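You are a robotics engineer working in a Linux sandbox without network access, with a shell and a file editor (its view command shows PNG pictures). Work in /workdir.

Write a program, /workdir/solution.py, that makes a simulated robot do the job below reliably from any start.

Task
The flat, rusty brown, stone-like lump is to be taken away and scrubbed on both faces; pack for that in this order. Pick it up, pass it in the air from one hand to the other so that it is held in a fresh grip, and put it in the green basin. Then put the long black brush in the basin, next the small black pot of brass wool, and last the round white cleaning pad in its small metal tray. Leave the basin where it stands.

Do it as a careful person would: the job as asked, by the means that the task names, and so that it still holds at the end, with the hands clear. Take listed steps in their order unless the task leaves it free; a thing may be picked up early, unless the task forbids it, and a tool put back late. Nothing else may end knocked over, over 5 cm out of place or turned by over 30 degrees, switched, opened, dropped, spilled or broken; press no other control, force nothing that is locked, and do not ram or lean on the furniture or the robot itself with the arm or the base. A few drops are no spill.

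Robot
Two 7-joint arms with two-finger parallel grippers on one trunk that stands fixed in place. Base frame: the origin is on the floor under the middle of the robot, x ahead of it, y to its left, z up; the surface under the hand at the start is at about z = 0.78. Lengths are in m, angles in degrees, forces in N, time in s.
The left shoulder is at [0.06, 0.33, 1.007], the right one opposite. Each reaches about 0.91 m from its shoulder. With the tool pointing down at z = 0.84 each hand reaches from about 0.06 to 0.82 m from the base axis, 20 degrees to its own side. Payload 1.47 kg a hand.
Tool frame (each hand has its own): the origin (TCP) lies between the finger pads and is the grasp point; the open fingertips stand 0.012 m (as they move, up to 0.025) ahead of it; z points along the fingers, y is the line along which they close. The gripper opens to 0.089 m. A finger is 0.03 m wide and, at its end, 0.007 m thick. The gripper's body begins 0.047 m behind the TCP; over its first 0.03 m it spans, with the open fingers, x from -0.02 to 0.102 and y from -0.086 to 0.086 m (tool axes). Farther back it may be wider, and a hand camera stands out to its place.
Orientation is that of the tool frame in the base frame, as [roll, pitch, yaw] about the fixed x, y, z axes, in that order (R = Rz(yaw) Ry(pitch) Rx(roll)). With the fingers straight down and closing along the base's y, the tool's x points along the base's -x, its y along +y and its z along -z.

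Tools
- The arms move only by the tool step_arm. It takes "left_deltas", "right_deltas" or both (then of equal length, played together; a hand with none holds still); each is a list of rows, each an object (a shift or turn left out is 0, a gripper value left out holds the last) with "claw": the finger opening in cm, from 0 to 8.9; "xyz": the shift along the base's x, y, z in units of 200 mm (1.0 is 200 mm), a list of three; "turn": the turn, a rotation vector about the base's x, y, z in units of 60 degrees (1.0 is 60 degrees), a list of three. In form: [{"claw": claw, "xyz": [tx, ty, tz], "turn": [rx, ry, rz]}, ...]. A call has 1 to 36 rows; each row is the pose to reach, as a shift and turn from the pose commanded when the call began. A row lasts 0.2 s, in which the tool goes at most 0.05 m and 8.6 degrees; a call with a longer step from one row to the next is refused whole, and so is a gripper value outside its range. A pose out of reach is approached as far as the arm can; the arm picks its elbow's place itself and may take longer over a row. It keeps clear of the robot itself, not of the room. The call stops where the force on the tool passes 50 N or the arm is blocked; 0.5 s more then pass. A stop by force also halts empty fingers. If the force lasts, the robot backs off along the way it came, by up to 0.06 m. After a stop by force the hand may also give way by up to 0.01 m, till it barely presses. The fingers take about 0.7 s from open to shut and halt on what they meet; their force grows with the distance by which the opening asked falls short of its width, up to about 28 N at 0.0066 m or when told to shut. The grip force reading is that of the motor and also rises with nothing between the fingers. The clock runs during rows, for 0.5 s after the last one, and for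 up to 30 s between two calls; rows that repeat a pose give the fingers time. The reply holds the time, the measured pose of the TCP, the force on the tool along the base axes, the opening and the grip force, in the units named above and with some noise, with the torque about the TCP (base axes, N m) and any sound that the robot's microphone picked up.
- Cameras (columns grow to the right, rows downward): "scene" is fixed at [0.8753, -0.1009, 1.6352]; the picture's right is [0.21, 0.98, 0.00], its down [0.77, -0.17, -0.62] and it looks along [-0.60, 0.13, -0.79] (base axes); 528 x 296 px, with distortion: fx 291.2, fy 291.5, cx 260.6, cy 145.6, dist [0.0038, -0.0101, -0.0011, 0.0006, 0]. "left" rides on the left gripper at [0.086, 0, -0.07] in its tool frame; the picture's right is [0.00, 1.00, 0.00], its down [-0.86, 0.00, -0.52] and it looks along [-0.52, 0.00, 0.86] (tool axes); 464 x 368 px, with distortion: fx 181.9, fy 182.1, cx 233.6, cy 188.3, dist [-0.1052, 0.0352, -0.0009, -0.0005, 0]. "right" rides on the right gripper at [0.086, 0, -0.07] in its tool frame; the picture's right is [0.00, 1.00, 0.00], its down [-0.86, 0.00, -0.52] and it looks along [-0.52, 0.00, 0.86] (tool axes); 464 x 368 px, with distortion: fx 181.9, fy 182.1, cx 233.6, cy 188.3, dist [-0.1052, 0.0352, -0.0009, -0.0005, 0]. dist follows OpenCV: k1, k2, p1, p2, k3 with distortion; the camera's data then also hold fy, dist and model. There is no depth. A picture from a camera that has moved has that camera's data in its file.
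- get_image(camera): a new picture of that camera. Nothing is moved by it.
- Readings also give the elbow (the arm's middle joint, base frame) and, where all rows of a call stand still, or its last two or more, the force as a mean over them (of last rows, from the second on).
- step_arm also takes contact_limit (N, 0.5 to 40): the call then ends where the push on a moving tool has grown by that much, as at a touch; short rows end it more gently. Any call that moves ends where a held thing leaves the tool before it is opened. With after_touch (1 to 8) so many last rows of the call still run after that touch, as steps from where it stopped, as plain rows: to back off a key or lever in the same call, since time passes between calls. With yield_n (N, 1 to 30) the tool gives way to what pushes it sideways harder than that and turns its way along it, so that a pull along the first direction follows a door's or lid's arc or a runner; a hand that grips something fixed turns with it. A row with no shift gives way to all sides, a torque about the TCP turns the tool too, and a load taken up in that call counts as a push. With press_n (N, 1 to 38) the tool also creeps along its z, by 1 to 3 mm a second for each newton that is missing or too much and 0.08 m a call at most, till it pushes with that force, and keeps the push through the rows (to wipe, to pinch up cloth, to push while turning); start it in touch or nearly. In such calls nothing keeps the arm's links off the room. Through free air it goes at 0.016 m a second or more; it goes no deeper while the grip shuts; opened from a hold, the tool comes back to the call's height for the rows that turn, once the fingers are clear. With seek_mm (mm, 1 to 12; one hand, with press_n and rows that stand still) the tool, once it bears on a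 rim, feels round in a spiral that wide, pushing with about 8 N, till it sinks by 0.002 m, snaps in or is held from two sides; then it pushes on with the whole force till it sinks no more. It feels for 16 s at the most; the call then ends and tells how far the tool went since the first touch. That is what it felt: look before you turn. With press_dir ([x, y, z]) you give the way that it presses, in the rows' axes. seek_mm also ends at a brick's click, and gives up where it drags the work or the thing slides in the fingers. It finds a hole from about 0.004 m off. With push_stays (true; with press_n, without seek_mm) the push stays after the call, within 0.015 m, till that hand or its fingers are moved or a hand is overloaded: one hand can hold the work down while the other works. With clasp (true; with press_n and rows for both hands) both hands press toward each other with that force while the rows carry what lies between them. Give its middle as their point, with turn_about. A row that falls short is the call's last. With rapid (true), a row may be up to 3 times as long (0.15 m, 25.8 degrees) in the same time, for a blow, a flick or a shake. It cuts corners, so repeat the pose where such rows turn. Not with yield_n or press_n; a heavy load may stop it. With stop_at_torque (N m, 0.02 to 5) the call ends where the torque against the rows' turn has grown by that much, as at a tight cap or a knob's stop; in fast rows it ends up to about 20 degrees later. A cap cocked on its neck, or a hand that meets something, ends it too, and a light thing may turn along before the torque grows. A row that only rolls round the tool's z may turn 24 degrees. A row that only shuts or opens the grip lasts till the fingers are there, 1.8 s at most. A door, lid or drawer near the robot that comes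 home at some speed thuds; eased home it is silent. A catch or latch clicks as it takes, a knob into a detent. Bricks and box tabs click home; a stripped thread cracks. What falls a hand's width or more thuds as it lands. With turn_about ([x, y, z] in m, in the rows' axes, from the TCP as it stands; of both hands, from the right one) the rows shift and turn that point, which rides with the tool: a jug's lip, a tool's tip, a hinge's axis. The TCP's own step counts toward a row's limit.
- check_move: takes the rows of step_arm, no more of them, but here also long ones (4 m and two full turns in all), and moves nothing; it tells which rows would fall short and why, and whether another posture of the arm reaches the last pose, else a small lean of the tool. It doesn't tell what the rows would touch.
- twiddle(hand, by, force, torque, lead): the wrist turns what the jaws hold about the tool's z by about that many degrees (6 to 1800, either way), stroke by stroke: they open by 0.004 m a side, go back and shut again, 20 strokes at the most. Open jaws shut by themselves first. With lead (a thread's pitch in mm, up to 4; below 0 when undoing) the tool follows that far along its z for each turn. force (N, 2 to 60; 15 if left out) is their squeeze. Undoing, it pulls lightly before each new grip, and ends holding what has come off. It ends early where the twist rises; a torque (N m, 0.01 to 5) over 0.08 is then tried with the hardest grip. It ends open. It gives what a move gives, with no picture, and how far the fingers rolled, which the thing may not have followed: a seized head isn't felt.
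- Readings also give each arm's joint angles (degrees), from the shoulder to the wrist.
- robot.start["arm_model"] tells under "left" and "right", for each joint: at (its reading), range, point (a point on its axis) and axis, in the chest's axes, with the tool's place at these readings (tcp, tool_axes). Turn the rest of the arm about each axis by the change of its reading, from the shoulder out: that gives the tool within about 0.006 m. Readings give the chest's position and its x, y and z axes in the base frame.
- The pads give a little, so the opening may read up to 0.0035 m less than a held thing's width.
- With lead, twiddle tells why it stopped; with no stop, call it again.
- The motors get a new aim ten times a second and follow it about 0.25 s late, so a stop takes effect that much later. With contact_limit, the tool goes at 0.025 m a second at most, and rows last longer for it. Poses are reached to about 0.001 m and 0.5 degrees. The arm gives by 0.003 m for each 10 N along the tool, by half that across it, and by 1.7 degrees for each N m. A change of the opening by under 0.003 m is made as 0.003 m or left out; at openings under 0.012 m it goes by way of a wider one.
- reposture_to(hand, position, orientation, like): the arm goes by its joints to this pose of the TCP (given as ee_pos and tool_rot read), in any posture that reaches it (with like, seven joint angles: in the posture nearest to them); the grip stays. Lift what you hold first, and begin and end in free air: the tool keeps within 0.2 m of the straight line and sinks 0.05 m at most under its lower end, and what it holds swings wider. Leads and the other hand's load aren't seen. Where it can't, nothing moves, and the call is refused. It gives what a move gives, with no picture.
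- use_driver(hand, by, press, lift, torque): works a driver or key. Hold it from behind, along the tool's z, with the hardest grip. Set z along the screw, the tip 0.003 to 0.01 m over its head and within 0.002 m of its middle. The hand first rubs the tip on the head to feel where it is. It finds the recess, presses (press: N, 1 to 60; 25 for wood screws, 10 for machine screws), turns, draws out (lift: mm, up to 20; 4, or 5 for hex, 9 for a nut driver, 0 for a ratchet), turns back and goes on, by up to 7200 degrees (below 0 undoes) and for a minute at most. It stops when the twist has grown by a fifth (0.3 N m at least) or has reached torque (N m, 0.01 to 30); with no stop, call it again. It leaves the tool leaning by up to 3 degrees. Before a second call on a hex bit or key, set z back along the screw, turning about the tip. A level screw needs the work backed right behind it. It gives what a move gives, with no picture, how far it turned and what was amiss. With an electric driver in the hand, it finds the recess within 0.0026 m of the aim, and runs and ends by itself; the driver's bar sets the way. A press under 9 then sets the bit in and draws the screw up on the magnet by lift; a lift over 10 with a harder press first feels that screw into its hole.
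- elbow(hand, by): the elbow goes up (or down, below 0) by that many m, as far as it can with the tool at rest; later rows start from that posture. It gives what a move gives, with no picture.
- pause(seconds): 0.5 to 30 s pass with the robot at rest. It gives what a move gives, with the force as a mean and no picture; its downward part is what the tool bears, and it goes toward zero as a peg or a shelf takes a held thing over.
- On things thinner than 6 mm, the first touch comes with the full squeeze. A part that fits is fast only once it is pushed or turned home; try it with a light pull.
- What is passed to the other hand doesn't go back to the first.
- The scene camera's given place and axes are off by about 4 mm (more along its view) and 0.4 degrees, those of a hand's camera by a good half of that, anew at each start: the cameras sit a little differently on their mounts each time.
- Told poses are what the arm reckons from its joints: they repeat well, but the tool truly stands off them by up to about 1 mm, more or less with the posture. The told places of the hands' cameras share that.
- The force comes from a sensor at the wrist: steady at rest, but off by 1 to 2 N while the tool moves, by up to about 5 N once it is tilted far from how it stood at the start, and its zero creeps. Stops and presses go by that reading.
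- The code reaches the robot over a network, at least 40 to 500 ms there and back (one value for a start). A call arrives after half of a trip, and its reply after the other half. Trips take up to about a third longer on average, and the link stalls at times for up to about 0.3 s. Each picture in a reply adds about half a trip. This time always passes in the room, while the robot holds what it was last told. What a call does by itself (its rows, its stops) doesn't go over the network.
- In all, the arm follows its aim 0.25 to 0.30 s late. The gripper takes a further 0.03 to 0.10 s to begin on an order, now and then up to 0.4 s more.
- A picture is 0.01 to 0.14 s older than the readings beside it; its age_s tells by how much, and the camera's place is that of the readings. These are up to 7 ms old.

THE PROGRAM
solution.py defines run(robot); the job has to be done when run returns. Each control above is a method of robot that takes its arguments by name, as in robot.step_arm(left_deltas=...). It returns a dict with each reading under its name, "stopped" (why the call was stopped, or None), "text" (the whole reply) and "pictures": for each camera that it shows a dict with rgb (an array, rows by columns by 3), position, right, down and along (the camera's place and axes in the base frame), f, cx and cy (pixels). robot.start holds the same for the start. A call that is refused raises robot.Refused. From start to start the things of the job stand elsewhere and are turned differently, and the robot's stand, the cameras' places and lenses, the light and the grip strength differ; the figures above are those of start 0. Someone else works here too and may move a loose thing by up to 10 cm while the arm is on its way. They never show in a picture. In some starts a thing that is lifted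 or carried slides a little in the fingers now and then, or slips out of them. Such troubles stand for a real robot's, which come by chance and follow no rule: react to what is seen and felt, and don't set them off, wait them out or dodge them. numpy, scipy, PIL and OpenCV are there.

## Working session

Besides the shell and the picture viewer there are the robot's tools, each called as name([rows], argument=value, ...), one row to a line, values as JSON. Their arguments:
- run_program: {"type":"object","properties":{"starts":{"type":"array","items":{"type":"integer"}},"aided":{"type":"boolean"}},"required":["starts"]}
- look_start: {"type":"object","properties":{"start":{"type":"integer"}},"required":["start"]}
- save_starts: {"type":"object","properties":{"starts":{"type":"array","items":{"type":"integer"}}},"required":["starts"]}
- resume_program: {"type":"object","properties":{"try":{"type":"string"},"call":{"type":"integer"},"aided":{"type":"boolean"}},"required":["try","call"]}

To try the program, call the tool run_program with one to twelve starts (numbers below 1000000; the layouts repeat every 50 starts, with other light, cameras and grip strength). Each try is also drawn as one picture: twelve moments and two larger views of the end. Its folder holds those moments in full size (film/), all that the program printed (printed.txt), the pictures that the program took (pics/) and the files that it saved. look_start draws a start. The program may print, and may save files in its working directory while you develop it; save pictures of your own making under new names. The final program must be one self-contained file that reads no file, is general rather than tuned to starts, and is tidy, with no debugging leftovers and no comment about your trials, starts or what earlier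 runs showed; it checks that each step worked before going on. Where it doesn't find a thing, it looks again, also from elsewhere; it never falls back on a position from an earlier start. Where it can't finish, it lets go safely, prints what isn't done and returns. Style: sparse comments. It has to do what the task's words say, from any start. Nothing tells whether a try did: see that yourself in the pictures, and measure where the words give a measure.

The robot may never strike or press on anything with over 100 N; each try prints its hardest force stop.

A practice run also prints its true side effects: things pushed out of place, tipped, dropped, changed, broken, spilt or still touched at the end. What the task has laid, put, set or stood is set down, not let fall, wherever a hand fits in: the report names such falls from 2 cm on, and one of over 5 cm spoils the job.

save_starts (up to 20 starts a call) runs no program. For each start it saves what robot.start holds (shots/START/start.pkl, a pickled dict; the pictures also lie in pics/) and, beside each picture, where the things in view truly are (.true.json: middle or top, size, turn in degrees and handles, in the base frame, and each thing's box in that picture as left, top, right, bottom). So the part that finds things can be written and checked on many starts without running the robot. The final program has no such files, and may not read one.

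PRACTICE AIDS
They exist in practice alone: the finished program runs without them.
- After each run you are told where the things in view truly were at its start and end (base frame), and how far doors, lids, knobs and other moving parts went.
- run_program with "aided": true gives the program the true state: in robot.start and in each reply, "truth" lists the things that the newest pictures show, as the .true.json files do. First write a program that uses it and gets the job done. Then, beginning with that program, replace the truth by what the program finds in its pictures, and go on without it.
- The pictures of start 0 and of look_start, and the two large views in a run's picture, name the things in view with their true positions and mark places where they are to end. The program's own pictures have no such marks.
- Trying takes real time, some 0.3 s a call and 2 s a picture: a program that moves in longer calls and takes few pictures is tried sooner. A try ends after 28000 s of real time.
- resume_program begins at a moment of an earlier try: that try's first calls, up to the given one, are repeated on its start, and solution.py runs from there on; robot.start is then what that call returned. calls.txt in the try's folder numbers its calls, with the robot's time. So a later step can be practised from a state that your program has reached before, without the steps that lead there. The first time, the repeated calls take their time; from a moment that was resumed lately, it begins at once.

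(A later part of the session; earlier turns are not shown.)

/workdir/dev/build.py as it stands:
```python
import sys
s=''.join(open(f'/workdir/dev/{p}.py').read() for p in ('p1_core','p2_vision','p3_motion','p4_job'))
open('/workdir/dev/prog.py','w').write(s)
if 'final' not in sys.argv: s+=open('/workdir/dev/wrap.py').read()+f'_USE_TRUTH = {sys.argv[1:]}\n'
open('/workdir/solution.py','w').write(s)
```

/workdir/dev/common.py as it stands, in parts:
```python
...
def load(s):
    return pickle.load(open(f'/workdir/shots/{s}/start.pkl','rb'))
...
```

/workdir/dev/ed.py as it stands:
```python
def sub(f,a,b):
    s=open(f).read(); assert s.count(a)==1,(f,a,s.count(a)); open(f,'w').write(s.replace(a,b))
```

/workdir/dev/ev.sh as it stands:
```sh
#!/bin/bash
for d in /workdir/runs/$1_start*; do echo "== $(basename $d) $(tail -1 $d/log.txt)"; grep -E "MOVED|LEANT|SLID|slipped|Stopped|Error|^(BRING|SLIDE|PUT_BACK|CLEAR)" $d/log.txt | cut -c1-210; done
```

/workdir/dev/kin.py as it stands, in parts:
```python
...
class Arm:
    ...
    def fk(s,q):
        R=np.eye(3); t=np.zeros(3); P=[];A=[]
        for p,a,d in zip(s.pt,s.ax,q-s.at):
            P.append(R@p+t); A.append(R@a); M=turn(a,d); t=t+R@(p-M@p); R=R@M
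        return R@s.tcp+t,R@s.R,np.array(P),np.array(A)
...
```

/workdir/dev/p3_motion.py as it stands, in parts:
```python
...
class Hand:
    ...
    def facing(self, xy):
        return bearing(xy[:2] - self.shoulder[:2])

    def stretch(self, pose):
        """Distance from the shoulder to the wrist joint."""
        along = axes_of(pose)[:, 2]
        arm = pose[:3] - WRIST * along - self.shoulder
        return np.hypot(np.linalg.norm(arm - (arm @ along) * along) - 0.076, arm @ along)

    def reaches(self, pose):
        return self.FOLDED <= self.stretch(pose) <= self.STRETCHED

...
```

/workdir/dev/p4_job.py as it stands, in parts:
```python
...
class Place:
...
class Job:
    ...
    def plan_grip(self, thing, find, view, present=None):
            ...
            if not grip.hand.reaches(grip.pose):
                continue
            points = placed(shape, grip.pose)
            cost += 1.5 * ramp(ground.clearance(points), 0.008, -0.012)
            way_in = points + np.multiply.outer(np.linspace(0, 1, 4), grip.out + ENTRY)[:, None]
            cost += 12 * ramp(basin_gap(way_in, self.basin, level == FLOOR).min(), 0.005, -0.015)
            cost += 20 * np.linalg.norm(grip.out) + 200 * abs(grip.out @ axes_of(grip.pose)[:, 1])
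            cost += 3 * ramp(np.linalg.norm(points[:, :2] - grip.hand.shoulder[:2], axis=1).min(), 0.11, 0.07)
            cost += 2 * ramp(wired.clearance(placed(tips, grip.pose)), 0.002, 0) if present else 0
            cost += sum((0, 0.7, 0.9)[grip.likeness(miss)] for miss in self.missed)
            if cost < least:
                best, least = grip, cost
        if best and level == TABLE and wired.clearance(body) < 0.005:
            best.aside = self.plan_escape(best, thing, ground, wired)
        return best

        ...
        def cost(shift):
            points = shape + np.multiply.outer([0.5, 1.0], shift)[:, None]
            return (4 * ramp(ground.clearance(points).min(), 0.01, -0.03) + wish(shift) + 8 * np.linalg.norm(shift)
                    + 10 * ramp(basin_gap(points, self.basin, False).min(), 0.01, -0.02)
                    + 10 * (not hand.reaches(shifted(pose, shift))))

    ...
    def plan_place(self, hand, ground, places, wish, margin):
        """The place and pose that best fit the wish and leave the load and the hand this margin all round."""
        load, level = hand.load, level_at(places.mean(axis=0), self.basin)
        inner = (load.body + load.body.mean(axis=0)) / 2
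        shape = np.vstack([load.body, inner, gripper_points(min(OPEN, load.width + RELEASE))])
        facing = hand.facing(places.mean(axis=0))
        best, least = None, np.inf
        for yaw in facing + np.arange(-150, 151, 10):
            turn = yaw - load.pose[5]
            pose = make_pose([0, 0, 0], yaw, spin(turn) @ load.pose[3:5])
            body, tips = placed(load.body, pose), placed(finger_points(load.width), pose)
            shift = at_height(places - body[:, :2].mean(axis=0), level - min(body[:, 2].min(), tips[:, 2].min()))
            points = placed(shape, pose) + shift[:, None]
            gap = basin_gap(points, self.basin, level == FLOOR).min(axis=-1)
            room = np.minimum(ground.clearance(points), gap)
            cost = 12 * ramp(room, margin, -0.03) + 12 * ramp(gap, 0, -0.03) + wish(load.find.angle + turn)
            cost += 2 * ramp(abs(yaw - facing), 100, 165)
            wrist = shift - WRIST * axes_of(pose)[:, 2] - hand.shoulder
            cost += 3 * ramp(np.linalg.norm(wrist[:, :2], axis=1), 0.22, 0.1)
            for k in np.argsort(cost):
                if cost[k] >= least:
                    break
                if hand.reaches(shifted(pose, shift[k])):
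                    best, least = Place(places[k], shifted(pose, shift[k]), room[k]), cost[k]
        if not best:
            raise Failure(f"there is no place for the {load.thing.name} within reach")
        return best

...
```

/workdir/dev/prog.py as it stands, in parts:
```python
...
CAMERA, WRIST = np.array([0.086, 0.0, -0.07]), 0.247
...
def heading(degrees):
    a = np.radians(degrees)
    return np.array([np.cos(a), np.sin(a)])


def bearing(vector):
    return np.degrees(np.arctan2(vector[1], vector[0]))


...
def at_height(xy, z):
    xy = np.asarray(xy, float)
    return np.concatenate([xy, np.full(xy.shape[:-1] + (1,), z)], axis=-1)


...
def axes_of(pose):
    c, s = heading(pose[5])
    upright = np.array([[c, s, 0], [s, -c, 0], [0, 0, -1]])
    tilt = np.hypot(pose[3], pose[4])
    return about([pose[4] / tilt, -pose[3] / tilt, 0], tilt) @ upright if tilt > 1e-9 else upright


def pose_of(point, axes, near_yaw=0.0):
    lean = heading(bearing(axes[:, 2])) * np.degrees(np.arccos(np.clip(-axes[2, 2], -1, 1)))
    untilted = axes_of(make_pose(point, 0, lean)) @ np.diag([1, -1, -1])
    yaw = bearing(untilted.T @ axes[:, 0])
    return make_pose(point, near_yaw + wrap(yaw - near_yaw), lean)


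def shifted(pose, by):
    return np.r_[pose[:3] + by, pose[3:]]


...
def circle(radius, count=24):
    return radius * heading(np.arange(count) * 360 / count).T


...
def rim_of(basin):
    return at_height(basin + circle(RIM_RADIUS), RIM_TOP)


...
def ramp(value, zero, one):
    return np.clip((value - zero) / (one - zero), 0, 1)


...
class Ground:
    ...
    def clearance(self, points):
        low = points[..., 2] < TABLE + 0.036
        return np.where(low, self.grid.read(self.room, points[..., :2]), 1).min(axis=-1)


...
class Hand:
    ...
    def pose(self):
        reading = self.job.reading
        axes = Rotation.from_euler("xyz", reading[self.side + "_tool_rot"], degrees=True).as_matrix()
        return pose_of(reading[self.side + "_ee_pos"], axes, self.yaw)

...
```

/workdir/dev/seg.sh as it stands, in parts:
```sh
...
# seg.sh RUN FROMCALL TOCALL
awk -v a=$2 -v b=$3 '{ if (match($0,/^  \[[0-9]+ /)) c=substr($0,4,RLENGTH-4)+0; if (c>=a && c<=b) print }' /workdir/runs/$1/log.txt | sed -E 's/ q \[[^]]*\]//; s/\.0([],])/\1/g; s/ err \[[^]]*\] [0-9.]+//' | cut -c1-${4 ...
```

run_program(starts=[669,694,682,654,601,602,603,605], aided=true)

```text
start 669: the program ran to its end; ended at 543 s after 215 calls; force stops 0; side effects: none; picture: runs/066_start669/film.png
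truly, at the start (base frame, m): rusty scrap iron lump middle [0.287, -0.169, 0.792], turned -171.0 degrees; basin top [0.39, 0.18, 0.784], turned 90.0 degrees; flux brush middle [0.67, 0.035, 0.789], turned 94.0 degrees; brass wool tip cleaner middle [0.621, 0.189, 0.795], turned -106.0 degrees; alcohol pad middle [0.913, 0.188, 0.787], turned 13.0 degrees; basin middle [0.39, 0.18, 0.833], turned 90.0 degrees; insulating tape middle [0.55, -0.115, 0.789], turned 90.0 degrees; soldering iron middle [0.623, 0.28, 0.825], turned -180.0 degrees; lid middle [0.57, -0.02, 0.798], turned 90.0 degrees; soldering station middle [0.594, 0.43, 0.83], turned 90.0 degrees; rosin tin middle [0.57, -0.02, 0.79], turned 90.0 degrees; tube neck board middle [0.585, -0.231, 0.789], turned 90.0 degrees; soldering iron stand middle [0.63, 0.28, 0.807], turned 90.0 degrees; solder reel middle [0.616, 0.078, 0.794], turned 70.0 degrees; cross screwdriver middle [0.28, -0.4, 0.795], turned 90.0 degrees
truly, at the end (base frame, m): rusty scrap iron lump middle [0.392, 0.132, 0.796], turned -139.0 degrees; basin top [0.39, 0.18, 0.784], turned 90.0 degrees; flux brush middle [0.339, 0.188, 0.793], turned 86.0 degrees; brass wool tip cleaner middle [0.388, 0.23, 0.799], turned -79.0 degrees; alcohol pad middle [0.459, 0.194, 0.791], turned 132.0 degrees; cross screwdriver middle [0.28, -0.4, 0.795], turned 90.0 degrees; soldering station middle [0.594, 0.43, 0.83], turned 90.0 degrees; soldering station plug middle [0.57, 0.703, 0.88], turned 0.0 degrees; basin middle [0.39, 0.18, 0.833], turned 90.0 degrees; soldering station cord middle [0.564, 0.61, 0.794]; anode cap middle [0.595, -0.395, 0.787], turned 90.0 degrees
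truly, parts that move: temperature dial turns from 0 (shut) to 270 (open) degrees: 0 at the start, 0 to 0 on the way, 0 at the end; lighter lever slides from 0 (shut) to 3 (open) mm: -0 at the start, -0 to -0 on the way, -0 at the end
forced stuck rusty lump 7 ['work', 'pack', 'deliver', 'pass_over']
forced; starting afresh on the rusty lump
forced stuck black brush 3 ['deliver', 'put_in_basin', 'set_down', 'travel']
forced; starting afresh on the black brush
forced stuck pot of brass wool 4 ['deliver', 'put_in_basin', 'set_down', 'rise']
forced; starting afresh on the pot of brass wool
forced stuck cleaning pad 4 ['deliver', 'bring_nearer', 'set_down', 'rise']
forced; starting afresh on the cleaning pad
All four things are in the basin.
cpu 22 s pics 40 calls 215

start 694: the program ran to its end; ended at 509 s after 213 calls; force stops 0; side effects: none; picture: runs/066_start694/film.png
truly, at the start (base frame, m): rusty scrap iron lump middle [0.425, -0.091, 0.792], turned 86.0 degrees; basin top [0.39, 0.13, 0.784], turned 90.0 degrees; flux brush middle [0.67, -0.015, 0.789], turned 94.0 degrees; brass wool tip cleaner middle [0.655, 0.139, 0.795], turned 23.0 degrees; alcohol pad middle [0.914, 0.135, 0.787], turned -3.0 degrees; basin middle [0.39, 0.13, 0.833], turned 90.0 degrees; soldering station middle [0.594, 0.38, 0.83], turned 90.0 degrees; soldering iron middle [0.623, 0.23, 0.825], turned -180.0 degrees; lid middle [0.57, -0.07, 0.798], turned 90.0 degrees; insulating tape middle [0.55, -0.165, 0.789], turned 90.0 degrees; soldering iron stand middle [0.63, 0.23, 0.807], turned 90.0 degrees; solder reel middle [0.616, 0.028, 0.794], turned 70.0 degrees; temperature dial middle [0.668, 0.398, 0.813], turned to 0.0 degrees (shut 0.0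, open 270.0); tube neck board middle [0.585, -0.281, 0.789], turned 90.0 degrees
truly, at the end (base frame, m): rusty scrap iron lump middle [0.41, 0.066, 0.796], turned 30.0 degrees; basin top [0.411, 0.116, 0.784], turned 87.0 degrees; flux brush middle [0.355, 0.118, 0.793], turned 86.0 degrees; brass wool tip cleaner middle [0.412, 0.164, 0.799], turned 38.0 degrees; alcohol pad middle [0.48, 0.127, 0.791], turned 136.0 degrees; cross screwdriver middle [0.28, -0.45, 0.795], turned 90.0 degrees; soldering station plug middle [0.57, 0.653, 0.88], turned 0.0 degrees; soldering station middle [0.594, 0.38, 0.83], turned 90.0 degrees; soldering station cord middle [0.564, 0.56, 0.794]; anode cap middle [0.595, -0.445, 0.787], turned 90.0 degrees; tube neck board middle [0.585, -0.281, 0.789], turned 90.0 degrees
truly, parts that move: temperature dial turns from 0 (shut) to 270 (open) degrees: 0 at the start, 0 to 0 on the way, 0 at the end; soldering station switch turns from -12 (shut) to 12 (open) degrees: -12 at the start, -12 to -12 on the way, -12 at the end; lighter lever slides from 0 (shut) to 3 (open) mm: -0 at the start, -0 to -0 on the way, -0 at the end
forced stuck rusty lump 12 ['deliver', 'put_in_basin', 'set_down', 'let_go']
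forced; starting afresh on the rusty lump
forced stuck black brush 3 ['pack', 'deliver', 'put_in_basin', 'travel']
forced; starting afresh on the black brush
forced stuck pot of brass wool 4 ['deliver', 'put_in_basin', 'set_down', 'rise']
forced; starting afresh on the pot of brass wool
the cleaning pad slipped from the left hand; fetching it again
forced stuck cleaning pad 4 ['work', 'pack', 'deliver', 'rise']
forced; starting afresh on the cleaning pad
All four things are in the basin.
cpu 20 s pics 39 calls 213

start 682: the program ran to its end; ended at 560 s after 226 calls; force stops 0; side effects: none; picture: runs/066_start682/film.png
truly, at the start (base frame, m): rusty scrap iron lump middle [0.348, -0.112, 0.792], turned -93.0 degrees; basin top [0.39, 0.18, 0.784], turned 90.0 degrees; flux brush middle [0.67, 0.035, 0.789], turned 94.0 degrees; brass wool tip cleaner middle [0.651, 0.182, 0.795], turned -44.0 degrees; alcohol pad middle [0.908, 0.274, 0.787], turned 90.0 degrees; basin middle [0.39, 0.18, 0.833], turned 90.0 degrees; soldering iron middle [0.623, 0.28, 0.825], turned -180.0 degrees; soldering station middle [0.594, 0.43, 0.83], turned 90.0 degrees; soldering iron stand middle [0.63, 0.28, 0.807], turned 90.0 degrees; solder reel middle [0.616, 0.077, 0.794], turned 70.0 degrees; soldering station switch middle [0.661, 0.394, 0.814], turned to -12.0 degrees (shut -12.0, open 12.0); lid middle [0.57, -0.02, 0.798], turned 90.0 degrees; rosin tin middle [0.57, -0.02, 0.79], turned 90.0 degrees; insulating tape middle [0.55, -0.115, 0.789], turned 90.0 degrees; temperature dial middle [0.669, 0.448, 0.813], turned to 0.0 degrees (shut 0.0, open 270.0)
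truly, at the end (base frame, m): rusty scrap iron lump middle [0.388, 0.124, 0.796], turned -3.0 degrees; basin top [0.39, 0.18, 0.784], turned 90.0 degrees; flux brush middle [0.339, 0.193, 0.793], turned 75.0 degrees; brass wool tip cleaner middle [0.393, 0.229, 0.799], turned -29.0 degrees; alcohol pad middle [0.441, 0.186, 0.791], turned -103.0 degrees; cross screwdriver middle [0.28, -0.4, 0.795], turned 90.0 degrees; soldering station middle [0.594, 0.43, 0.83], turned 90.0 degrees; soldering station plug middle [0.57, 0.703, 0.88], turned 0.0 degrees; basin middle [0.39, 0.18, 0.833], turned 90.0 degrees; soldering station cord middle [0.564, 0.61, 0.794]; anode cap middle [0.595, -0.395, 0.787], turned 90.0 degrees
truly, parts that move: soldering station switch turns from -12 (shut) to 12 (open) degrees: -12 at the start, -12 to -12 on the way, -12 at the end; temperature dial turns from 0 (shut) to 270 (open) degrees: 0 at the start, 0 to 0 on the way, 0 at the end; bench power supply switch turns from -12 (shut) to 12 (open) degrees: -12 at the start, -12 to -12 on the way, -12 at the end; fume fan switch turns from -12 (shut) to 12 (open) degrees: -12 at the start, -12 to -12 on the way, -12 at the end
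forced stuck rusty lump 11 ['deliver', 'put_in_basin', 'set_down', 'travel']
forced; starting afresh on the rusty lump
forced stuck black brush 2 ['pack', 'deliver', 'put_in_basin', 'travel']
forced; starting afresh on the black brush
forced stuck pot of brass wool 3 ['deliver', 'put_in_basin', 'set_down', 'travel']
forced; starting afresh on the pot of brass wool
forced stuck cleaning pad 3 ['deliver', 'bring_nearer', 'set_down', 'rise']
forced; starting afresh on the cleaning pad
All four things are in the basin.
cpu 25 s pics 46 calls 226

start 654: the program ran to its end; ended at 400 s after 155 calls; force stops 0; side effects: none; picture: runs/066_start654/film.png
truly, at the start (base frame, m): rusty scrap iron lump middle [0.366, -0.123, 0.792], turned -6.0 degrees; basin top [0.34, 0.13, 0.784], turned 90.0 degrees; flux brush middle [0.836, 0.127, 0.789], turned 64.0 degrees; brass wool tip cleaner middle [0.54, 0.13, 0.795], turned 90.0 degrees; alcohol pad middle [0.66, 0.107, 0.787], turned -145.0 degrees; basin middle [0.34, 0.13, 0.833], turned 90.0 degrees; lid middle [0.52, -0.07, 0.798], turned 90.0 degrees; rosin tin middle [0.52, -0.07, 0.79], turned 90.0 degrees; insulating tape middle [0.5, -0.165, 0.789], turned 90.0 degrees; soldering iron middle [0.573, 0.23, 0.825], turned -180.0 degrees; solder reel middle [0.566, 0.027, 0.794], turned 70.0 degrees; soldering station middle [0.544, 0.38, 0.83], turned 90.0 degrees; soldering iron stand middle [0.58, 0.23, 0.807], turned 90.0 degrees; tube neck board middle [0.535, -0.281, 0.789], turned 90.0 degrees
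truly, at the end (base frame, m): rusty scrap iron lump middle [0.342, 0.08, 0.796], turned -140.0 degrees; basin top [0.34, 0.13, 0.784], turned 90.0 degrees; flux brush middle [0.284, 0.137, 0.793], turned 84.0 degrees; brass wool tip cleaner middle [0.339, 0.178, 0.799], turned 44.0 degrees; alcohol pad middle [0.405, 0.143, 0.791], turned 69.0 degrees; cross screwdriver middle [0.23, -0.45, 0.795], turned 90.0 degrees; soldering station plug middle [0.52, 0.653, 0.88], turned 0.0 degrees; soldering station middle [0.544, 0.38, 0.83], turned 90.0 degrees; soldering station cord middle [0.514, 0.56, 0.794]; anode cap middle [0.545, -0.445, 0.787], turned 90.0 degrees; temperature dial middle [0.619, 0.398, 0.813], turned to 0.0 degrees (shut 0.0, open 270.0); tube neck board middle [0.535, -0.281, 0.789], turned 90.0 degrees; basin middle [0.34, 0.13, 0.833], turned 90.0 degrees
truly, parts that move: temperature dial turns from 0 (shut) to 270 (open) degrees: 0 at the start, 0 to 0 on the way, 0 at the end; soldering station switch turns from -12 (shut) to 12 (open) degrees: -12 at the start, -12 to -12 on the way, -12 at the end; lighter lever slides from 0 (shut) to 3 (open) mm: -0 at the start, -0 to -0 on the way, -0 at the end
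forced stuck rusty lump 12 ['deliver', 'put_in_basin', 'set_down', 'let_go']
forced; starting afresh on the rusty lump
forced stuck black brush 3 ['deliver', 'bring_nearer', 'set_down', 'rise']
forced; starting afresh on the black brush
forced stuck pot of brass wool 4 ['deliver', 'put_in_basin', 'set_down', 'rise']
forced; starting afresh on the pot of brass wool
forced stuck cleaning pad 4 ['deliver', 'put_in_basin', 'set_down', 'rise']
forced; starting afresh on the cleaning pad
All four things are in the basin.
cpu 16 s pics 29 calls 155

start 601: the program ran to its end; ended at 511 s after 215 calls; force stops 0; side effects: none; picture: runs/066_start601/film.png
truly, at the start (base frame, m): rusty scrap iron lump middle [0.38, -0.234, 0.792], turned -173.0 degrees; basin top [0.34, 0.13, 0.784], turned 90.0 degrees; flux brush middle [0.62, -0.015, 0.789], turned 94.0 degrees; brass wool tip cleaner middle [0.54, 0.13, 0.795], turned 90.0 degrees; alcohol pad middle [0.649, 0.125, 0.787], turned -25.0 degrees; basin middle [0.34, 0.13, 0.833], turned 90.0 degrees; lid middle [0.52, -0.07, 0.798], turned 90.0 degrees; insulating tape middle [0.5, -0.165, 0.789], turned 90.0 degrees; rosin tin middle [0.52, -0.07, 0.79], turned 90.0 degrees; solder reel middle [0.566, 0.027, 0.794], turned 70.0 degrees; tube neck board middle [0.535, -0.281, 0.789], turned 90.0 degrees; soldering iron middle [0.573, 0.23, 0.825], turned -180.0 degrees
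truly, at the end (base frame, m): rusty scrap iron lump middle [0.341, 0.078, 0.796], turned -174.0 degrees; basin top [0.34, 0.13, 0.784], turned 90.0 degrees; flux brush middle [0.284, 0.134, 0.793], turned 84.0 degrees; brass wool tip cleaner middle [0.338, 0.179, 0.799], turned 64.0 degrees; alcohol pad middle [0.405, 0.144, 0.791], turned -180.0 degrees; cross screwdriver middle [0.23, -0.45, 0.795], turned 90.0 degrees; soldering station plug middle [0.52, 0.653, 0.88], turned 0.0 degrees; soldering station middle [0.544, 0.38, 0.83], turned 90.0 degrees; soldering station cord middle [0.514, 0.56, 0.794]; anode cap middle [0.545, -0.445, 0.787], turned 90.0 degrees; degaussing lead middle [0.599, -0.556, 0.8]; temperature dial middle [0.619, 0.398, 0.813], turned to 0.0 degrees (shut 0.0, open 270.0); tube neck board middle [0.535, -0.281, 0.789], turned 90.0 degrees; soldering station switch middle [0.611, 0.344, 0.814], turned to -12.0 degrees (shut -12.0, open 12.0); basin middle [0.34, 0.13, 0.833], turned 90.0 degrees
truly, parts that move: temperature dial turns from 0 (shut) to 270 (open) degrees: 0 at the start, 0 to 0 on the way, 0 at the end; soldering station switch turns from -12 (shut) to 12 (open) degrees: -12 at the start, -12 to -12 on the way, -12 at the end
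forced stuck rusty lump 10 ['pack', 'deliver', 'put_in_basin', 'travel']
forced; starting afresh on the rusty lump
forced stuck black brush 1 ['work', 'pack', 'deliver', 'rise']
forced; starting afresh on the black brush
forced stuck pot of brass wool 2 ['pack', 'deliver', 'put_in_basin', 'travel']
forced; starting afresh on the pot of brass wool
forced stuck cleaning pad 2 ['pack', 'deliver', 'put_in_basin', 'travel']
forced; starting afresh on the cleaning pad
All four things are in the basin.
cpu 23 s pics 40 calls 215

start 602: the program ran to its end; ended at 556 s after 247 calls; force stops 0; side effects: none; picture: runs/066_start602/film.png
truly, at the start (base frame, m): rusty scrap iron lump middle [0.29, -0.208, 0.792], turned 68.0 degrees; basin top [0.34, 0.13, 0.784], turned 90.0 degrees; flux brush middle [0.62, -0.015, 0.789], turned 94.0 degrees; brass wool tip cleaner middle [0.54, 0.13, 0.795], turned 90.0 degrees; alcohol pad middle [0.64, 0.127, 0.787], turned 41.0 degrees; insulating tape middle [0.5, -0.165, 0.789], turned 90.0 degrees; lid middle [0.52, -0.07, 0.798], turned 90.0 degrees; rosin tin middle [0.52, -0.07, 0.79], turned 90.0 degrees; basin middle [0.34, 0.13, 0.833], turned 90.0 degrees; tube neck board middle [0.535, -0.281, 0.789], turned 90.0 degrees; solder reel middle [0.566, 0.028, 0.794], turned 70.0 degrees; soldering iron middle [0.573, 0.23, 0.825], turned -180.0 degrees
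truly, at the end (base frame, m): rusty scrap iron lump middle [0.343, 0.076, 0.796], turned 31.0 degrees; basin top [0.34, 0.13, 0.784], turned 90.0 degrees; flux brush middle [0.29, 0.132, 0.793], turned 85.0 degrees; brass wool tip cleaner middle [0.34, 0.179, 0.799], turned 65.0 degrees; alcohol pad middle [0.41, 0.143, 0.791], turned -114.0 degrees; cross screwdriver middle [0.23, -0.45, 0.795], turned 90.0 degrees; soldering station plug middle [0.52, 0.653, 0.88], turned 0.0 degrees; soldering station middle [0.544, 0.38, 0.83], turned 90.0 degrees; soldering station cord middle [0.514, 0.56, 0.794]; anode cap middle [0.545, -0.445, 0.787], turned 90.0 degrees; temperature dial middle [0.618, 0.398, 0.813], turned to 0.0 degrees (shut 0.0, open 270.0); tube neck board middle [0.535, -0.281, 0.789], turned 90.0 degrees; soldering station switch middle [0.611, 0.344, 0.814], turned to -12.0 degrees (shut -12.0, open 12.0); basin middle [0.34, 0.13, 0.833], turned 90.0 degrees
truly, parts that move: temperature dial turns from 0 (shut) to 270 (open) degrees: 0 at the start, 0 to 0 on the way, 0 at the end; soldering station switch turns from -12 (shut) to 12 (open) degrees: -12 at the start, -12 to -12 on the way, -12 at the end; lighter lever slides from 0 (shut) to 3 (open) mm: -0 at the start, -0 to -0 on the way, -0 at the end
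_over', 'take_over']
forced; starting afresh on the rusty lump
the rusty lump slipped from the right hand; fetching it again
forced stuck black brush 1 ['work', 'pack', 'deliver', 'rise']
forced; starting afresh on the black brush
forced stuck pot of brass wool 2 ['pack', 'deliver', 'put_in_basin', 'travel']
forced; starting afresh on the pot of brass wool
forced stuck cleaning pad 2 ['pack', 'deliver', 'put_in_basin', 'travel']
forced; starting afresh on the cleaning pad
the cleaning pad slipped from the left hand; fetching it again
All four things are in the basin.
cpu 24 s pics 46 calls 247

start 603: the program ran to its end; ended at 551 s after 223 calls; force stops 0; side effects: none; picture: runs/066_start603/film.png
truly, at the start (base frame, m): rusty scrap iron lump middle [0.295, -0.236, 0.792], turned 25.0 degrees; basin top [0.34, 0.13, 0.784], turned 90.0 degrees; flux brush middle [0.62, -0.015, 0.789], turned 94.0 degrees; brass wool tip cleaner middle [0.54, 0.13, 0.795], turned 90.0 degrees; alcohol pad middle [0.642, 0.141, 0.787], turned -15.0 degrees; basin middle [0.34, 0.13, 0.833], turned 90.0 degrees; soldering iron middle [0.573, 0.23, 0.825], turned -180.0 degrees; solder reel middle [0.566, 0.028, 0.794], turned 70.0 degrees; soldering iron stand middle [0.58, 0.23, 0.807], turned 90.0 degrees; soldering station middle [0.544, 0.38, 0.83], turned 90.0 degrees; lid middle [0.52, -0.07, 0.798], turned 90.0 degrees; rosin tin middle [0.52, -0.07, 0.79], turned 90.0 degrees; insulating tape middle [0.5, -0.165, 0.789], turned 90.0 degrees; soldering station switch middle [0.611, 0.344, 0.814], turned to -12.0 degrees (shut -12.0, open 12.0)
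truly, at the end (base frame, m): rusty scrap iron lump middle [0.343, 0.082, 0.796], turned -141.0 degrees; basin top [0.34, 0.13, 0.784], turned 90.0 degrees; flux brush middle [0.288, 0.135, 0.793], turned 84.0 degrees; brass wool tip cleaner middle [0.339, 0.179, 0.799], turned 45.0 degrees; alcohol pad middle [0.409, 0.143, 0.791], turned -120.0 degrees; cross screwdriver middle [0.23, -0.45, 0.795], turned 90.0 degrees; soldering station middle [0.544, 0.38, 0.83], turned 90.0 degrees; soldering station cord middle [0.514, 0.56, 0.794]; anode cap middle [0.545, -0.445, 0.787], turned 90.0 degrees; degaussing lead middle [0.599, -0.556, 0.8]; tube neck board middle [0.535, -0.281, 0.789], turned 90.0 degrees; soldering station switch middle [0.611, 0.344, 0.814], turned to -12.0 degrees (shut -12.0, open 12.0); basin middle [0.34, 0.13, 0.833], turned 90.0 degrees
truly, parts that move: soldering station switch turns from -12 (shut) to 12 (open) degrees: -12 at the start, -12 to -12 on the way, -12 at the end; lighter lever slides from 0 (shut) to 3 (open) mm: -0 at the start, -0 to -0 on the way, -0 at the end; temperature dial turns from 0 (shut) to 270 (open) degrees: 0 at the start, 0 to 0 on the way, 0 at the end
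forced stuck rusty lump 5 ['pack', 'deliver', 'pass_over', 'take_over']
forced; starting afresh on the rusty lump
forced stuck black brush 1 ['work', 'pack', 'deliver', 'rise']
forced; starting afresh on the black brush
forced stuck pot of brass wool 2 ['pack', 'deliver', 'put_in_basin', 'travel']
forced; starting afresh on the pot of brass wool
forced stuck cleaning pad 2 ['pack', 'deliver', 'put_in_basin', 'travel']
forced; starting afresh on the cleaning pad
All four things are in the basin.
cpu 24 s pics 42 calls 223

start 605: the program ran to its end; ended at 594 s after 222 calls; force stops 0; side effects: none; picture: runs/066_start605/film.png
truly, at the start (base frame, m): rusty scrap iron lump middle [0.337, -0.314, 0.792], turned 149.0 degrees; basin top [0.34, 0.13, 0.784], turned 90.0 degrees; flux brush middle [0.333, -0.141, 0.789], turned -171.0 degrees; brass wool tip cleaner middle [0.54, 0.13, 0.795], turned 90.0 degrees; alcohol pad middle [0.655, 0.133, 0.787], turned -164.0 degrees; insulating tape middle [0.5, -0.165, 0.789], turned 90.0 degrees; lid middle [0.52, -0.07, 0.798], turned 90.0 degrees; basin middle [0.34, 0.13, 0.833], turned 90.0 degrees; rosin tin middle [0.52, -0.07, 0.79], turned 90.0 degrees; tube neck board middle [0.535, -0.281, 0.789], turned 90.0 degrees; solder reel middle [0.566, 0.028, 0.794], turned 70.0 degrees; soldering iron middle [0.573, 0.23, 0.825], turned -180.0 degrees
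truly, at the end (base frame, m): rusty scrap iron lump middle [0.34, 0.076, 0.796], turned 31.0 degrees; basin top [0.34, 0.13, 0.784], turned 90.0 degrees; flux brush middle [0.284, 0.135, 0.793], turned 84.0 degrees; brass wool tip cleaner middle [0.338, 0.179, 0.799], turned 42.0 degrees; alcohol pad middle [0.406, 0.142, 0.791], turned 45.0 degrees; cross screwdriver middle [0.23, -0.45, 0.795], turned 90.0 degrees; soldering station plug middle [0.52, 0.653, 0.88], turned 0.0 degrees; soldering station middle [0.544, 0.38, 0.83], turned 90.0 degrees; soldering station cord middle [0.514, 0.56, 0.794]; anode cap middle [0.545, -0.445, 0.787], turned 90.0 degrees; temperature dial middle [0.618, 0.398, 0.813], turned to 0.0 degrees (shut 0.0, open 270.0); tube neck board middle [0.535, -0.281, 0.789], turned 90.0 degrees; soldering station switch middle [0.611, 0.344, 0.814], turned to -12.0 degrees (shut -12.0, open 12.0); basin middle [0.34, 0.13, 0.833], turned 90.0 degrees
truly, parts that move: temperature dial turns from 0 (shut) to 270 (open) degrees: 0 at the start, 0 to 0 on the way, 0 at the end; soldering station switch turns from -12 (shut) to 12 (open) degrees: -12 at the start, -12 to -12 on the way, -12 at the end
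forced stuck rusty lump 5 ['pack', 'deliver', 'pass_over', 'take_over']
forced; starting afresh on the rusty lump
forced stuck black brush 1 ['work', 'pack', 'deliver', 'rise']
forced; starting afresh on the black brush
forced stuck pot of brass wool 2 ['pack', 'deliver', 'put_in_basin', 'travel']
forced; starting afresh on the pot of brass wool
forced stuck cleaning pad 2 ['pack', 'deliver', 'put_in_basin', 'travel']
forced; starting afresh on the cleaning pad
All four things are in the basin.
cpu 23 s pics 41 calls 222
```

```bash
cd /workdir/dev; ./ev.sh 066 | grep -v "battery\|SLID\|neck board wire" | cut -c1-170; grep -h "forced stuck" ../runs/066*/log.txt | cut -c1-130
```

```text
== 066_start601 cpu 23 s pics 40 calls 215
CLEAR_UP rusty lump
PUT_BACK rusty lump
CLEAR_UP black brush
PUT_BACK black brush
CLEAR_UP pot of brass wool
PUT_BACK pot of brass wool
CLEAR_UP cleaning pad
PUT_BACK cleaning pad
== 066_start602 cpu 24 s pics 46 calls 247
CLEAR_UP rusty lump
PUT_BACK rusty lump
the rusty lump slipped from the right hand; fetching it again
CLEAR_UP black brush
PUT_BACK black brush
CLEAR_UP pot of brass wool
PUT_BACK pot of brass wool
CLEAR_UP cleaning pad
PUT_BACK cleaning pad
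the cleaning pad slipped from the left hand; fetching it again
== 066_start603 cpu 24 s pics 42 calls 223
CLEAR_UP rusty lump
PUT_BACK rusty lump
CLEAR_UP black brush
PUT_BACK black brush
  MOVED call 108 flux brush [0.619, -0.016, 0.789] -> [0.638, 0.026, 0.789] d 0.046 yaw 94.0 -> 93.0 tilt 0
CLEAR_UP pot of brass wool
PUT_BACK pot of brass wool
CLEAR_UP cleaning pad
PUT_BACK cleaning pad
== 066_start605 cpu 23 s pics 41 calls 222
CLEAR_UP rusty lump
PUT_BACK rusty lump
CLEAR_UP black brush
PUT_BACK black brush
CLEAR_UP pot of brass wool
PUT_BACK pot of brass wool
CLEAR_UP cleaning pad
PUT_BACK cleaning pad
== 066_start654 cpu 16 s pics 29 calls 155
CLEAR_UP rusty lump
BRING_NEARER black brush
CLEAR_UP black brush
CLEAR_UP pot of brass wool
CLEAR_UP cleaning pad
== 066_start669 cpu 22 s pics 40 calls 215
CLEAR_UP rusty lump
PUT_BACK rusty lump
CLEAR_UP black brush
PUT_BACK black brush
CLEAR_UP pot of brass wool
BRING_NEARER cleaning pad
CLEAR_UP cleaning pad
== 066_start682 cpu 25 s pics 46 calls 226
  MOVED call 11 rusty scrap iron lump [0.348, -0.112, 0.792] -> [0.371, -0.037, 0.792] d 0.078 yaw -93.0 -> -89.0 tilt 0
CLEAR_UP rusty lump
PUT_BACK rusty lump
CLEAR_UP black brush
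PUT_BACK black brush
CLEAR_UP pot of brass wool
PUT_BACK pot of brass wool
BRING_NEARER cleaning pad
CLEAR_UP cleaning pad
== 066_start694 cpu 20 s pics 39 calls 213
CLEAR_UP rusty lump
CLEAR_UP black brush
PUT_BACK black brush
CLEAR_UP pot of brass wool
BRING_NEARER cleaning pad
  LEANT call 145 the left forearm leant on something, up to 30 N elbows [0.3511, 0.313, 1.067] [-0.0511, -0.271, 1.277]
  MOVED call 145 rusty scrap iron lump [0.392, 0.08, 0.796] -> [0.395, 0.077, 0.807] d 0.012 yaw 33.0 -> 32.0 tilt 10
  MOVED call 145 flux brush [0.334, 0.13, 0.793] -> [0.339, 0.127, 0.817] d 0.025 yaw 89.0 -> 87.0 tilt 10
  MOVED call 145 brass wool tip cleaner [0.389, 0.178, 0.799] -> [0.394, 0.174, 0.824] d 0.026 yaw 41.0 -> 40.0 tilt 10
  MOVED call 145 basin [0.39, 0.13, 0.833] -> [0.398, 0.121, 0.851] d 0.022 yaw 90.0 -> 89.0 tilt 10
  LEANT call 146 the left forearm leant on something, up to 9 N elbows [0.3511, 0.313, 1.067] [-0.0511, -0.271, 1.277]
  LEANT call 147 the left forearm leant on something, up to 10 N elbows [0.333, 0.3251, 1.126] [-0.0511, -0.271, 1.277]
  MOVED call 147 rusty scrap iron lump [0.396, 0.077, 0.806] -> [0.41, 0.066, 0.796] d 0.020 yaw 32.0 -> 30.0 tilt 0
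  MOVED call 147 flux brush [0.339, 0.127, 0.816] -> [0.355, 0.118, 0.793] d 0.029 yaw 87.0 -> 86.0 tilt 0
  MOVED call 147 brass wool tip cleaner [0.395, 0.174, 0.823] -> [0.412, 0.164, 0.799] d 0.031 yaw 40.0 -> 38.0 tilt 0
  MOVED call 147 basin [0.398, 0.122, 0.85] -> [0.411, 0.116, 0.833] d 0.022 yaw 89.0 -> 87.0 tilt 0
the cleaning pad slipped from the left hand; fetching it again
CLEAR_UP cleaning pad
PUT_BACK cleaning pad
forced stuck rusty lump 10 ['pack', 'deliver', 'put_in_basin', 'travel']
forced stuck black brush 1 ['work', 'pack', 'deliver', 'rise']
forced stuck pot of brass wool 2 ['pack', 'deliver', 'put_in_basin', 'travel']
forced stuck cleaning pad 2 ['pack', 'deliver', 'put_in_basin', 'travel']
forced stuck rusty lump 5 ['pack', 'deliver', 'pass_over', 'take_over']
forced stuck black brush 1 ['work', 'pack', 'deliver', 'rise']
forced stuck pot of brass wool 2 ['pack', 'deliver', 'put_in_basin', 'travel']
forced stuck cleaning pad 2 ['pack', 'deliver', 'put_in_basin', 'travel']
forced stuck rusty lump 5 ['pack', 'deliver', 'pass_over', 'take_over']
forced stuck black brush 1 ['work', 'pack', 'deliver', 'rise']
forced stuck pot of brass wool 2 ['pack', 'deliver', 'put_in_basin', 'travel']
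forced stuck cleaning pad 2 ['pack', 'deliver', 'put_in_basin', 'travel']
forced stuck rusty lump 5 ['pack', 'deliver', 'pass_over', 'take_over']
forced stuck black brush 1 ['work', 'pack', 'deliver', 'rise']
forced stuck pot of brass wool 2 ['pack', 'deliver', 'put_in_basin', 'travel']
forced stuck cleaning pad 2 ['pack', 'deliver', 'put_in_basin', 'travel']
forced stuck rusty lump 12 ['deliver', 'put_in_basin', 'set_down', 'let_go']
forced stuck black brush 3 ['deliver', 'bring_nearer', 'set_down', 'rise']
forced stuck pot of brass wool 4 ['deliver', 'put_in_basin', 'set_down', 'rise']
forced stuck cleaning pad 4 ['deliver', 'put_in_basin', 'set_down', 'rise']
forced stuck rusty lump 7 ['work', 'pack', 'deliver', 'pass_over']
forced stuck black brush 3 ['deliver', 'put_in_basin', 'set_down', 'travel']
forced stuck pot of brass wool 4 ['deliver', 'put_in_basin', 'set_down', 'rise']
forced stuck cleaning pad 4 ['deliver', 'bring_nearer', 'set_down', 'rise']
forced stuck rusty lump 11 ['deliver', 'put_in_basin', 'set_down', 'travel']
forced stuck black brush 2 ['pack', 'deliver', 'put_in_basin', 'travel']
forced stuck pot of brass wool 3 ['deliver', 'put_in_basin', 'set_down', 'travel']
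forced stuck cleaning pad 3 ['deliver', 'bring_nearer', 'set_down', 'rise']
forced stuck rusty lump 12 ['deliver', 'put_in_basin', 'set_down', 'let_go']
forced stuck black brush 3 ['pack', 'deliver', 'put_in_basin', 'travel']
forced stuck pot of brass wool 4 ['deliver', 'put_in_basin', 'set_down', 'rise']
forced stuck cleaning pad 4 ['work', 'pack', 'deliver', 'rise']
```

```bash
cd /workdir/dev; awk '/PACK cleaning pad/{p=1} p' ../runs/066_start694/log.txt | grep -v "MOVED\|^  pic" | sed -E 's/\.0([],])/\1/g; s/ err \[[^]]*\] [0-9.]+//; s/ w [0-9.]+//' | cut -c1-200 | sed -n 1,32p
```

```text
PACK cleaning pad
PICK cleaning pad
  find cleaning pad pic 23 score 1.00 [0.915, 0.137] ang 0 roll 0.0 ERR [1.2, 1.8] yaw 3.0 tilt 0
  grip ('left', [0.909, 0.138, 0.806], [49, -9, -10], False)
  [130 297s] l [0.833, 0.151, 0.935] [49, -9, -10]  q [5, 44, 7, 82, -36, 5, 32] F [0.2, 0.2, 0.1]  
  find cleaning pad pic 24 score 1.00 [0.914, 0.135] ang 0 roll 0.0 ERR [0.2, -0.2] yaw 3.0 tilt 0
  grip ('left', [0.908, 0.136, 0.806], [49, -9, -10], False)
CLOSE_ON cleaning pad
  [133 301s] l [0.832, 0.149, 0.935] [49, -9, -10]  q [6, 44, 6, 83, -37, 4, 34] F [0.2, 0.4, 0.1]  
  [134 307s] l [0.908, 0.136, 0.846] [49, -9, -10] T q [7, 73, 12, 45, -34, 14, 25] F [0.3, 0.2, 0.3] IN [-41, -1, 43] tilt 0 yaw 7 
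  find cleaning pad pic 25 score 0.95 [0.915, 0.135] ang 0 roll 0.0 ERR [1.2, -0.2] yaw 3.0 tilt 0
  [136 309s] l [0.909, 0.136, 0.836] [49, -9, -10]  q [7, 76, 13, 42, -33, 14, 23] F [0.3, 0.3, 0.3] IN [-35, 0, 35] tilt 0 yaw 7 
  [137 313s] l [0.909, 0.136, 0.806] [49, -9, -10] T q [7, 80, 12, 39, -33, 13, 23] F [0.3, 0.2, 0.4] IN [-11, -0, 17] tilt 0 yaw 7 
  squeeze left 0.0556 24.8 [0.2, 0.1, 0.3]
  [140 318s] l [0.908, 0.136, 0.935] [49, -9, -10]  q [6, 65, 15, 47, -31, 21, 20] F [0.4, 0.5, -0.2] IN [-11, -1, 16] tilt 0 yaw 7 
BRING_NEARER cleaning pad
  place [0.423, -0.214, 0.806] [-23, -45, -117] rel [0.03, -0.35] room 0.031
  [143 330s] l [0.423, -0.214, 0.935] [-23, -45, -117]  q [-10, 64, 76, 98, -20, 40, -63] F [0.4, 0.3, -0.1] IN [-11, -1, 16] tilt 0 yaw 7 
  [144 334s] l [0.423, -0.214, 0.851] [-23, -45, -117] T q [-8, 71, 71, 99, -24, 34, -66] F [0.2, 0.2, 0] IN [-11, -0, 17] tilt 0 yaw 7 
  LEANT call 145 the left forearm leant on something, up to 30 N elbows [0.3511, 0.313, 1.067] [-0.0511, -0.271, 1.277]
  [145 339s] l [0.423, -0.214, 0.794] [-23, -45, -117] T q [-6, 74, 67, 98, -25, 30, -69] F [0.4, 0.2, 0.1] IN [-12, -0, 16] tilt 1 yaw 7 stopped in row 22 (left hand): the force on the tool changed b
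  LEANT call 146 the left forearm leant on something, up to 9 N elbows [0.3511, 0.313, 1.067] [-0.0511, -0.271, 1.277]
  LEANT call 147 the left forearm leant on something, up to 10 N elbows [0.333, 0.3251, 1.126] [-0.0511, -0.271, 1.277]
  [147 343s] l [0.426, -0.217, 0.935] [-22, -45, -117]  q [-10, 64, 76, 97, -20, 39, -63] F [0, 0.1, 0.2]  
PICK cleaning pad
  [149 352s] l [0.32, 0.47, 1.1] [0, 0, 28]  q [-142, 52, 142, 124, -29, 100, 36] F [0.1, 0.1, 0.2]  
  [150 356s] r [0.369, -0.236, 1.023] [21, 6, 17]  q [-2, -52, 15, 154, 18, 56, -15] F [0.4, -0.7, 0]  
  find cleaning pad pic 27 score 1.00 [0.423, -0.22] ang 0 roll 0.0 ERR [-1, 1] yaw 111.0 tilt 0
  grip ('left', [0.423, -0.22, 0.802], [0, -0, -60], False)
  [152 361s] r [0.32, -0.47, 1.1] [0, 0, -28]  q [-27, -35, -1, 126, -0, 89, 0] F [0, -0.3, -0.1]  
  [153 366s] l [0.423, -0.22, 0.935] [0, -0, -60]  q [-106, -44, 150, 64, 21, 77, -14] F [0.2, 0.2, 0.4]  
  find cleaning pad pic 28 score 1.00 [0.424, -0.222] ang 0 roll 0.0 ERR [0, -1] yaw 111.0 tilt 0
```

```bash
cd /workdir/dev; cat > t_arm.py <<'E'
import re,glob,ast,pickle,sys,numpy as np
from kin import Arm
import prog as P
s=pickle.load(open('/workdir/shots/0/start.pkl','rb')); A={'l':Arm(s,'left'),'r':Arm(s,'right')}
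def model(h,pose,basin,slope=0.3):
    sh=np.array([0.06,0.33*(1 if h=='l' else -1),1.007]); al=P.axes_of(pose)[:,2]; foot=pose[:3]-0.247*al
    a=sh-foot; a-=a@al*al; w=foot+0.076*a/np.linalg.norm(a)
    fa=w+np.outer(np.linspace(0,0.25,11),[*P.heading(P.bearing(sh-w)),slope])
    return np.linalg.norm(fa[:,None]-P.at_height(basin+P.circle(0.158,72),P.RIM_TOP),axis=-1).min(),w
rows=[]
for f in sorted(sum([glob.glob(f'/workdir/runs/{p}_start*/log.txt') for p in sys.argv[1:]],[])):
    basin=None
    for l in open(f):
        m=re.match(r'  basin (\[.*?\])',l)
        if m: basin=np.array(ast.literal_eval(m.group(1)))
        m=re.match(r'  \[(\d+) \d+s\] ([lr]) (\[.*?\]) (\[.*?\]).* q (\[.*?\])',l)
        if m and basin is not None:
            h=m.group(2); q=np.array(ast.literal_eval(m.group(5))); p,R,J,ax=A[h].fk(q)
            rim=P.at_height(basin+P.circle(0.158,72),P.RIM_TOP)
            fa=J[5]+np.outer(np.linspace(0,0.25,11),ax[4])
            d=np.linalg.norm(fa[:,None]-rim,axis=-1).min(); de=np.linalg.norm(J[3]-rim,axis=1).min()
            mo,w=model(h,P.pose_of(p,R),basin)
            rows.append((round(d,3),round(de,3),round(mo,3),round(np.linalg.norm(w-J[5]),3),f.split('/')[-2],m.group(1),h,m.group(3),m.group(4)))
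rows.sort()
seen=set()
for r in rows:
    if (r[4],r[8]) in seen: continue
    seen.add((r[4],r[8])); print(*r)
    if len(seen)>21: break
print('elbow'); [print(*r) for r in sorted(rows,key=lambda r:r[1])[:4]]
E
python t_arm.py '03*' '04*' '05*' '06*'
```

```text
0.023 0.596 0.257 0.017 041_start1009 46 r [0.221, -0.154, 0.829] [-0.0, 0.0, 112.0]
0.025 0.533 0.216 0.014 051_start1044 13 r [0.424, -0.088, 0.829] [0.0, -0.0, -45.0]
0.026 0.535 0.214 0.015 066_start694 13 r [0.424, -0.088, 0.829] [0.0, -0.0, -44.0]
0.029 0.506 0.184 0.012 038_start504 22 r [0.39, -0.034, 0.802] [-4.0, 14.0, -73.0]
0.03 0.534 0.223 0.012 065_start644 18 r [0.427, -0.088, 0.839] [-0.0, -0.0, -45.0]
0.031 0.537 0.225 0.012 065_start644 11 r [0.423, -0.088, 0.839] [0.0, -0.0, -45.0]
0.032 0.536 0.224 0.011 037_start444 11 r [0.424, -0.088, 0.839] [0.0, -0.0, -45.0]
0.033 0.537 0.226 0.012 066_start694 11 r [0.424, -0.088, 0.839] [0.0, -0.0, -45.0]
0.035 0.52 0.19 0.022 037_start444 15 r [0.426, -0.086, 0.8] [0.0, -0.0, -46.0]
0.035 0.52 0.219 0.018 038_start504 19 r [0.391, -0.037, 0.842] [-5.0, 14.0, -72.0]
0.036 0.518 0.188 0.021 051_start1044 15 r [0.426, -0.085, 0.799] [0.0, -0.0, -46.0]
0.036 0.519 0.19 0.021 065_start644 15 r [0.427, -0.086, 0.799] [0.0, 0.0, -45.0]
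0.036 0.559 0.241 0.005 066_start682 21 r [0.375, -0.042, 0.832] [-12.0, 9.0, -39.0]
0.037 0.52 0.191 0.021 066_start694 15 r [0.426, -0.085, 0.8] [-0.0, -0.0, -44.0]
0.039 0.365 0.198 0.023 037_start494 161 r [0.454, 0.14, 0.794] [-0.0, -0.0, 174.0]
0.041 0.531 0.224 0.003 051_start494 13 r [0.423, -0.088, 0.831] [-6.0, 6.0, -45.0]
0.042 0.596 0.263 0.011 031_start359 13 r [0.239, -0.173, 0.829] [-0.0, 0.0, 109.0]
0.042 0.597 0.262 0.011 041_start1009 15 r [0.238, -0.174, 0.829] [-0.0, 0.0, 109.0]
0.043 0.563 0.249 0.009 066_start682 19 r [0.375, -0.041, 0.842] [-12.0, 10.0, -39.0]
0.044 0.412 0.189 0.011 041_start1009 140 r [0.332, 0.108, 0.797] [0.0, 0.0, 56.0]
0.044 0.596 0.26 0.009 041_start1009 36 r [0.238, -0.174, 0.786] [0.0, -0.0, 109.0]
0.044 0.597 0.263 0.01 030_start309 13 r [0.24, -0.173, 0.829] [-0.0, 0.0, 108.0]
elbow
0.091 0.076 0.092 0.011 034_start394 106 l [0.91, 0.136, 0.807] [42.0, -15.0, -20.0]
0.084 0.081 0.085 0.016 051_start494 98 l [0.911, 0.135, 0.807] [42.0, -15.0, -20.0]
0.09 0.081 0.087 0.003 037_start444 100 l [0.911, 0.135, 0.807] [44.0, -8.0, -10.0]
0.097 0.084 0.085 0.01 065_start644 131 l [0.909, 0.136, 0.807] [42.0, -15.0, -20.0]
```

```bash
cd /workdir/dev; sed -i 's/np.linspace(0,0.25,11),ax\[4\])/np.linspace(0,0.25,11),ax[4]*np.sign(ax[4]@(J[3]-J[5])))/' t_arm.py; python t_arm.py '03*' '04*' '05*' '06*' | head -20
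```

```text
0.057 0.4 0.061 0.012 034_start394 114 l [0.448, 0.156, 0.799] [44.0, -9.0, -11.0]
0.059 0.184 0.074 0.021 066_start694 145 l [0.423, -0.214, 0.794] [-23.0, -45.0, -117.0]
0.068 0.41 0.067 0.034 032_start369 123 l [0.45, 0.198, 0.8] [36.0, -17.0, -24.0]
0.084 0.081 0.085 0.016 051_start494 98 l [0.911, 0.135, 0.807] [42.0, -15.0, -20.0]
0.088 0.408 0.111 0.06 033_start382 115 l [0.455, 0.179, 0.8] [34.0, 10.0, 16.0]
0.09 0.081 0.087 0.003 037_start444 100 l [0.911, 0.135, 0.807] [44.0, -8.0, -10.0]
0.09 0.09 0.092 0.019 051_start1044 116 l [0.909, 0.136, 0.807] [42.0, -15.0, -20.0]
0.091 0.076 0.092 0.011 034_start394 106 l [0.91, 0.136, 0.807] [42.0, -15.0, -20.0]
0.092 0.102 0.101 0.016 061_start1069 98 l [0.911, 0.189, 0.807] [39.0, -7.0, -10.0]
0.093 0.101 0.081 0.001 038_start544 102 l [0.911, 0.134, 0.807] [44.0, -8.0, -10.0]
0.094 0.101 0.103 0.015 037_start419 114 l [0.91, 0.187, 0.807] [39.0, -7.0, -10.0]
0.096 0.087 0.094 0.012 037_start494 105 l [0.911, 0.134, 0.807] [42.0, -15.0, -20.0]
0.097 0.084 0.085 0.01 065_start644 131 l [0.909, 0.136, 0.807] [42.0, -15.0, -20.0]
0.097 0.109 0.1 0.016 051_start519 139 l [0.911, 0.189, 0.807] [39.0, -7.0, -10.0]
0.098 0.102 0.105 0.014 032_start369 114 l [0.911, 0.19, 0.807] [39.0, -7.0, -10.0]
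0.099 0.102 0.107 0.014 037_start469 108 l [0.911, 0.188, 0.807] [39.0, -7.0, -10.0]
0.103 0.121 0.066 0.023 066_start694 137 l [0.909, 0.136, 0.806] [49.0, -9.0, -10.0]
0.105 0.12 0.107 0.018 038_start519 105 l [0.91, 0.189, 0.807] [39.0, -7.0, -10.0]
0.114 0.11 0.105 0.016 065_start619 126 l [0.91, 0.19, 0.807] [39.0, -7.0, -10.0]
0.114 0.148 0.089 0.013 066_start669 174 l [0.909, 0.19, 0.807] [42.0, -15.0, -20.0]
```

```bash
cd /workdir/dev; python - <<'E'
from ed import sub
sub('p3_motion.py','''    def stretch(self, pose):
        """Distance from the shoulder to the wrist joint."""
        along = axes_of(pose)[:, 2]
        arm = pose[:3] - WRIST * along - self.shoulder
        return np.hypot(np.linalg.norm(arm - (arm @ along) * along) - 0.076, arm @ along)
''','''    def wrist(self, pose):
        """Where the wrist joint stands; it is set off from the tool's axis toward the shoulder."""
        along = axes_of(pose)[:, 2]
        inward = np.cross(along, np.cross(self.shoulder - pose[:3], along))
        return pose[:3] - WRIST * along + 0.076 * inward / np.linalg.norm(inward)

    def stretch(self, pose):
        return np.linalg.norm(self.wrist(pose) - self.shoulder)

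    def forearm_room(self, pose):
        """How far the forearm, which rises from the wrist toward the elbow, keeps from the basin's rim."""
        wrist = self.wrist(pose)
        forearm = wrist + np.outer(np.linspace(0, 0.25, 8), [*heading(self.facing(wrist) + 180), 0.3])
        return np.linalg.norm(forearm[:, None] - rim_of(self.job.basin), axis=-1).min() - 0.06
''')
sub('p4_job.py','''                if hand.reaches(shifted(pose, shift[k])):
                    best, least = Place(places[k], shifted(pose, shift[k]), room[k]), cost[k]
''','''                there = shifted(pose, shift[k])
                total = cost[k] + 6 * ramp(hand.forearm_room(there), 0.045, 0) if hand.reaches(there) else np.inf
                if total < least:
                    best, least = Place(places[k], there, room[k]), total
''')
sub('p4_job.py','''            cost += 2 * ramp(wired.clearance(''','''            cost += 4 * ramp(grip.hand.forearm_room(grip.pose), 0.02, -0.02)
            cost += 2 * ramp(wired.clearance(''')
E
python build.py
```

```text
(no output)
```

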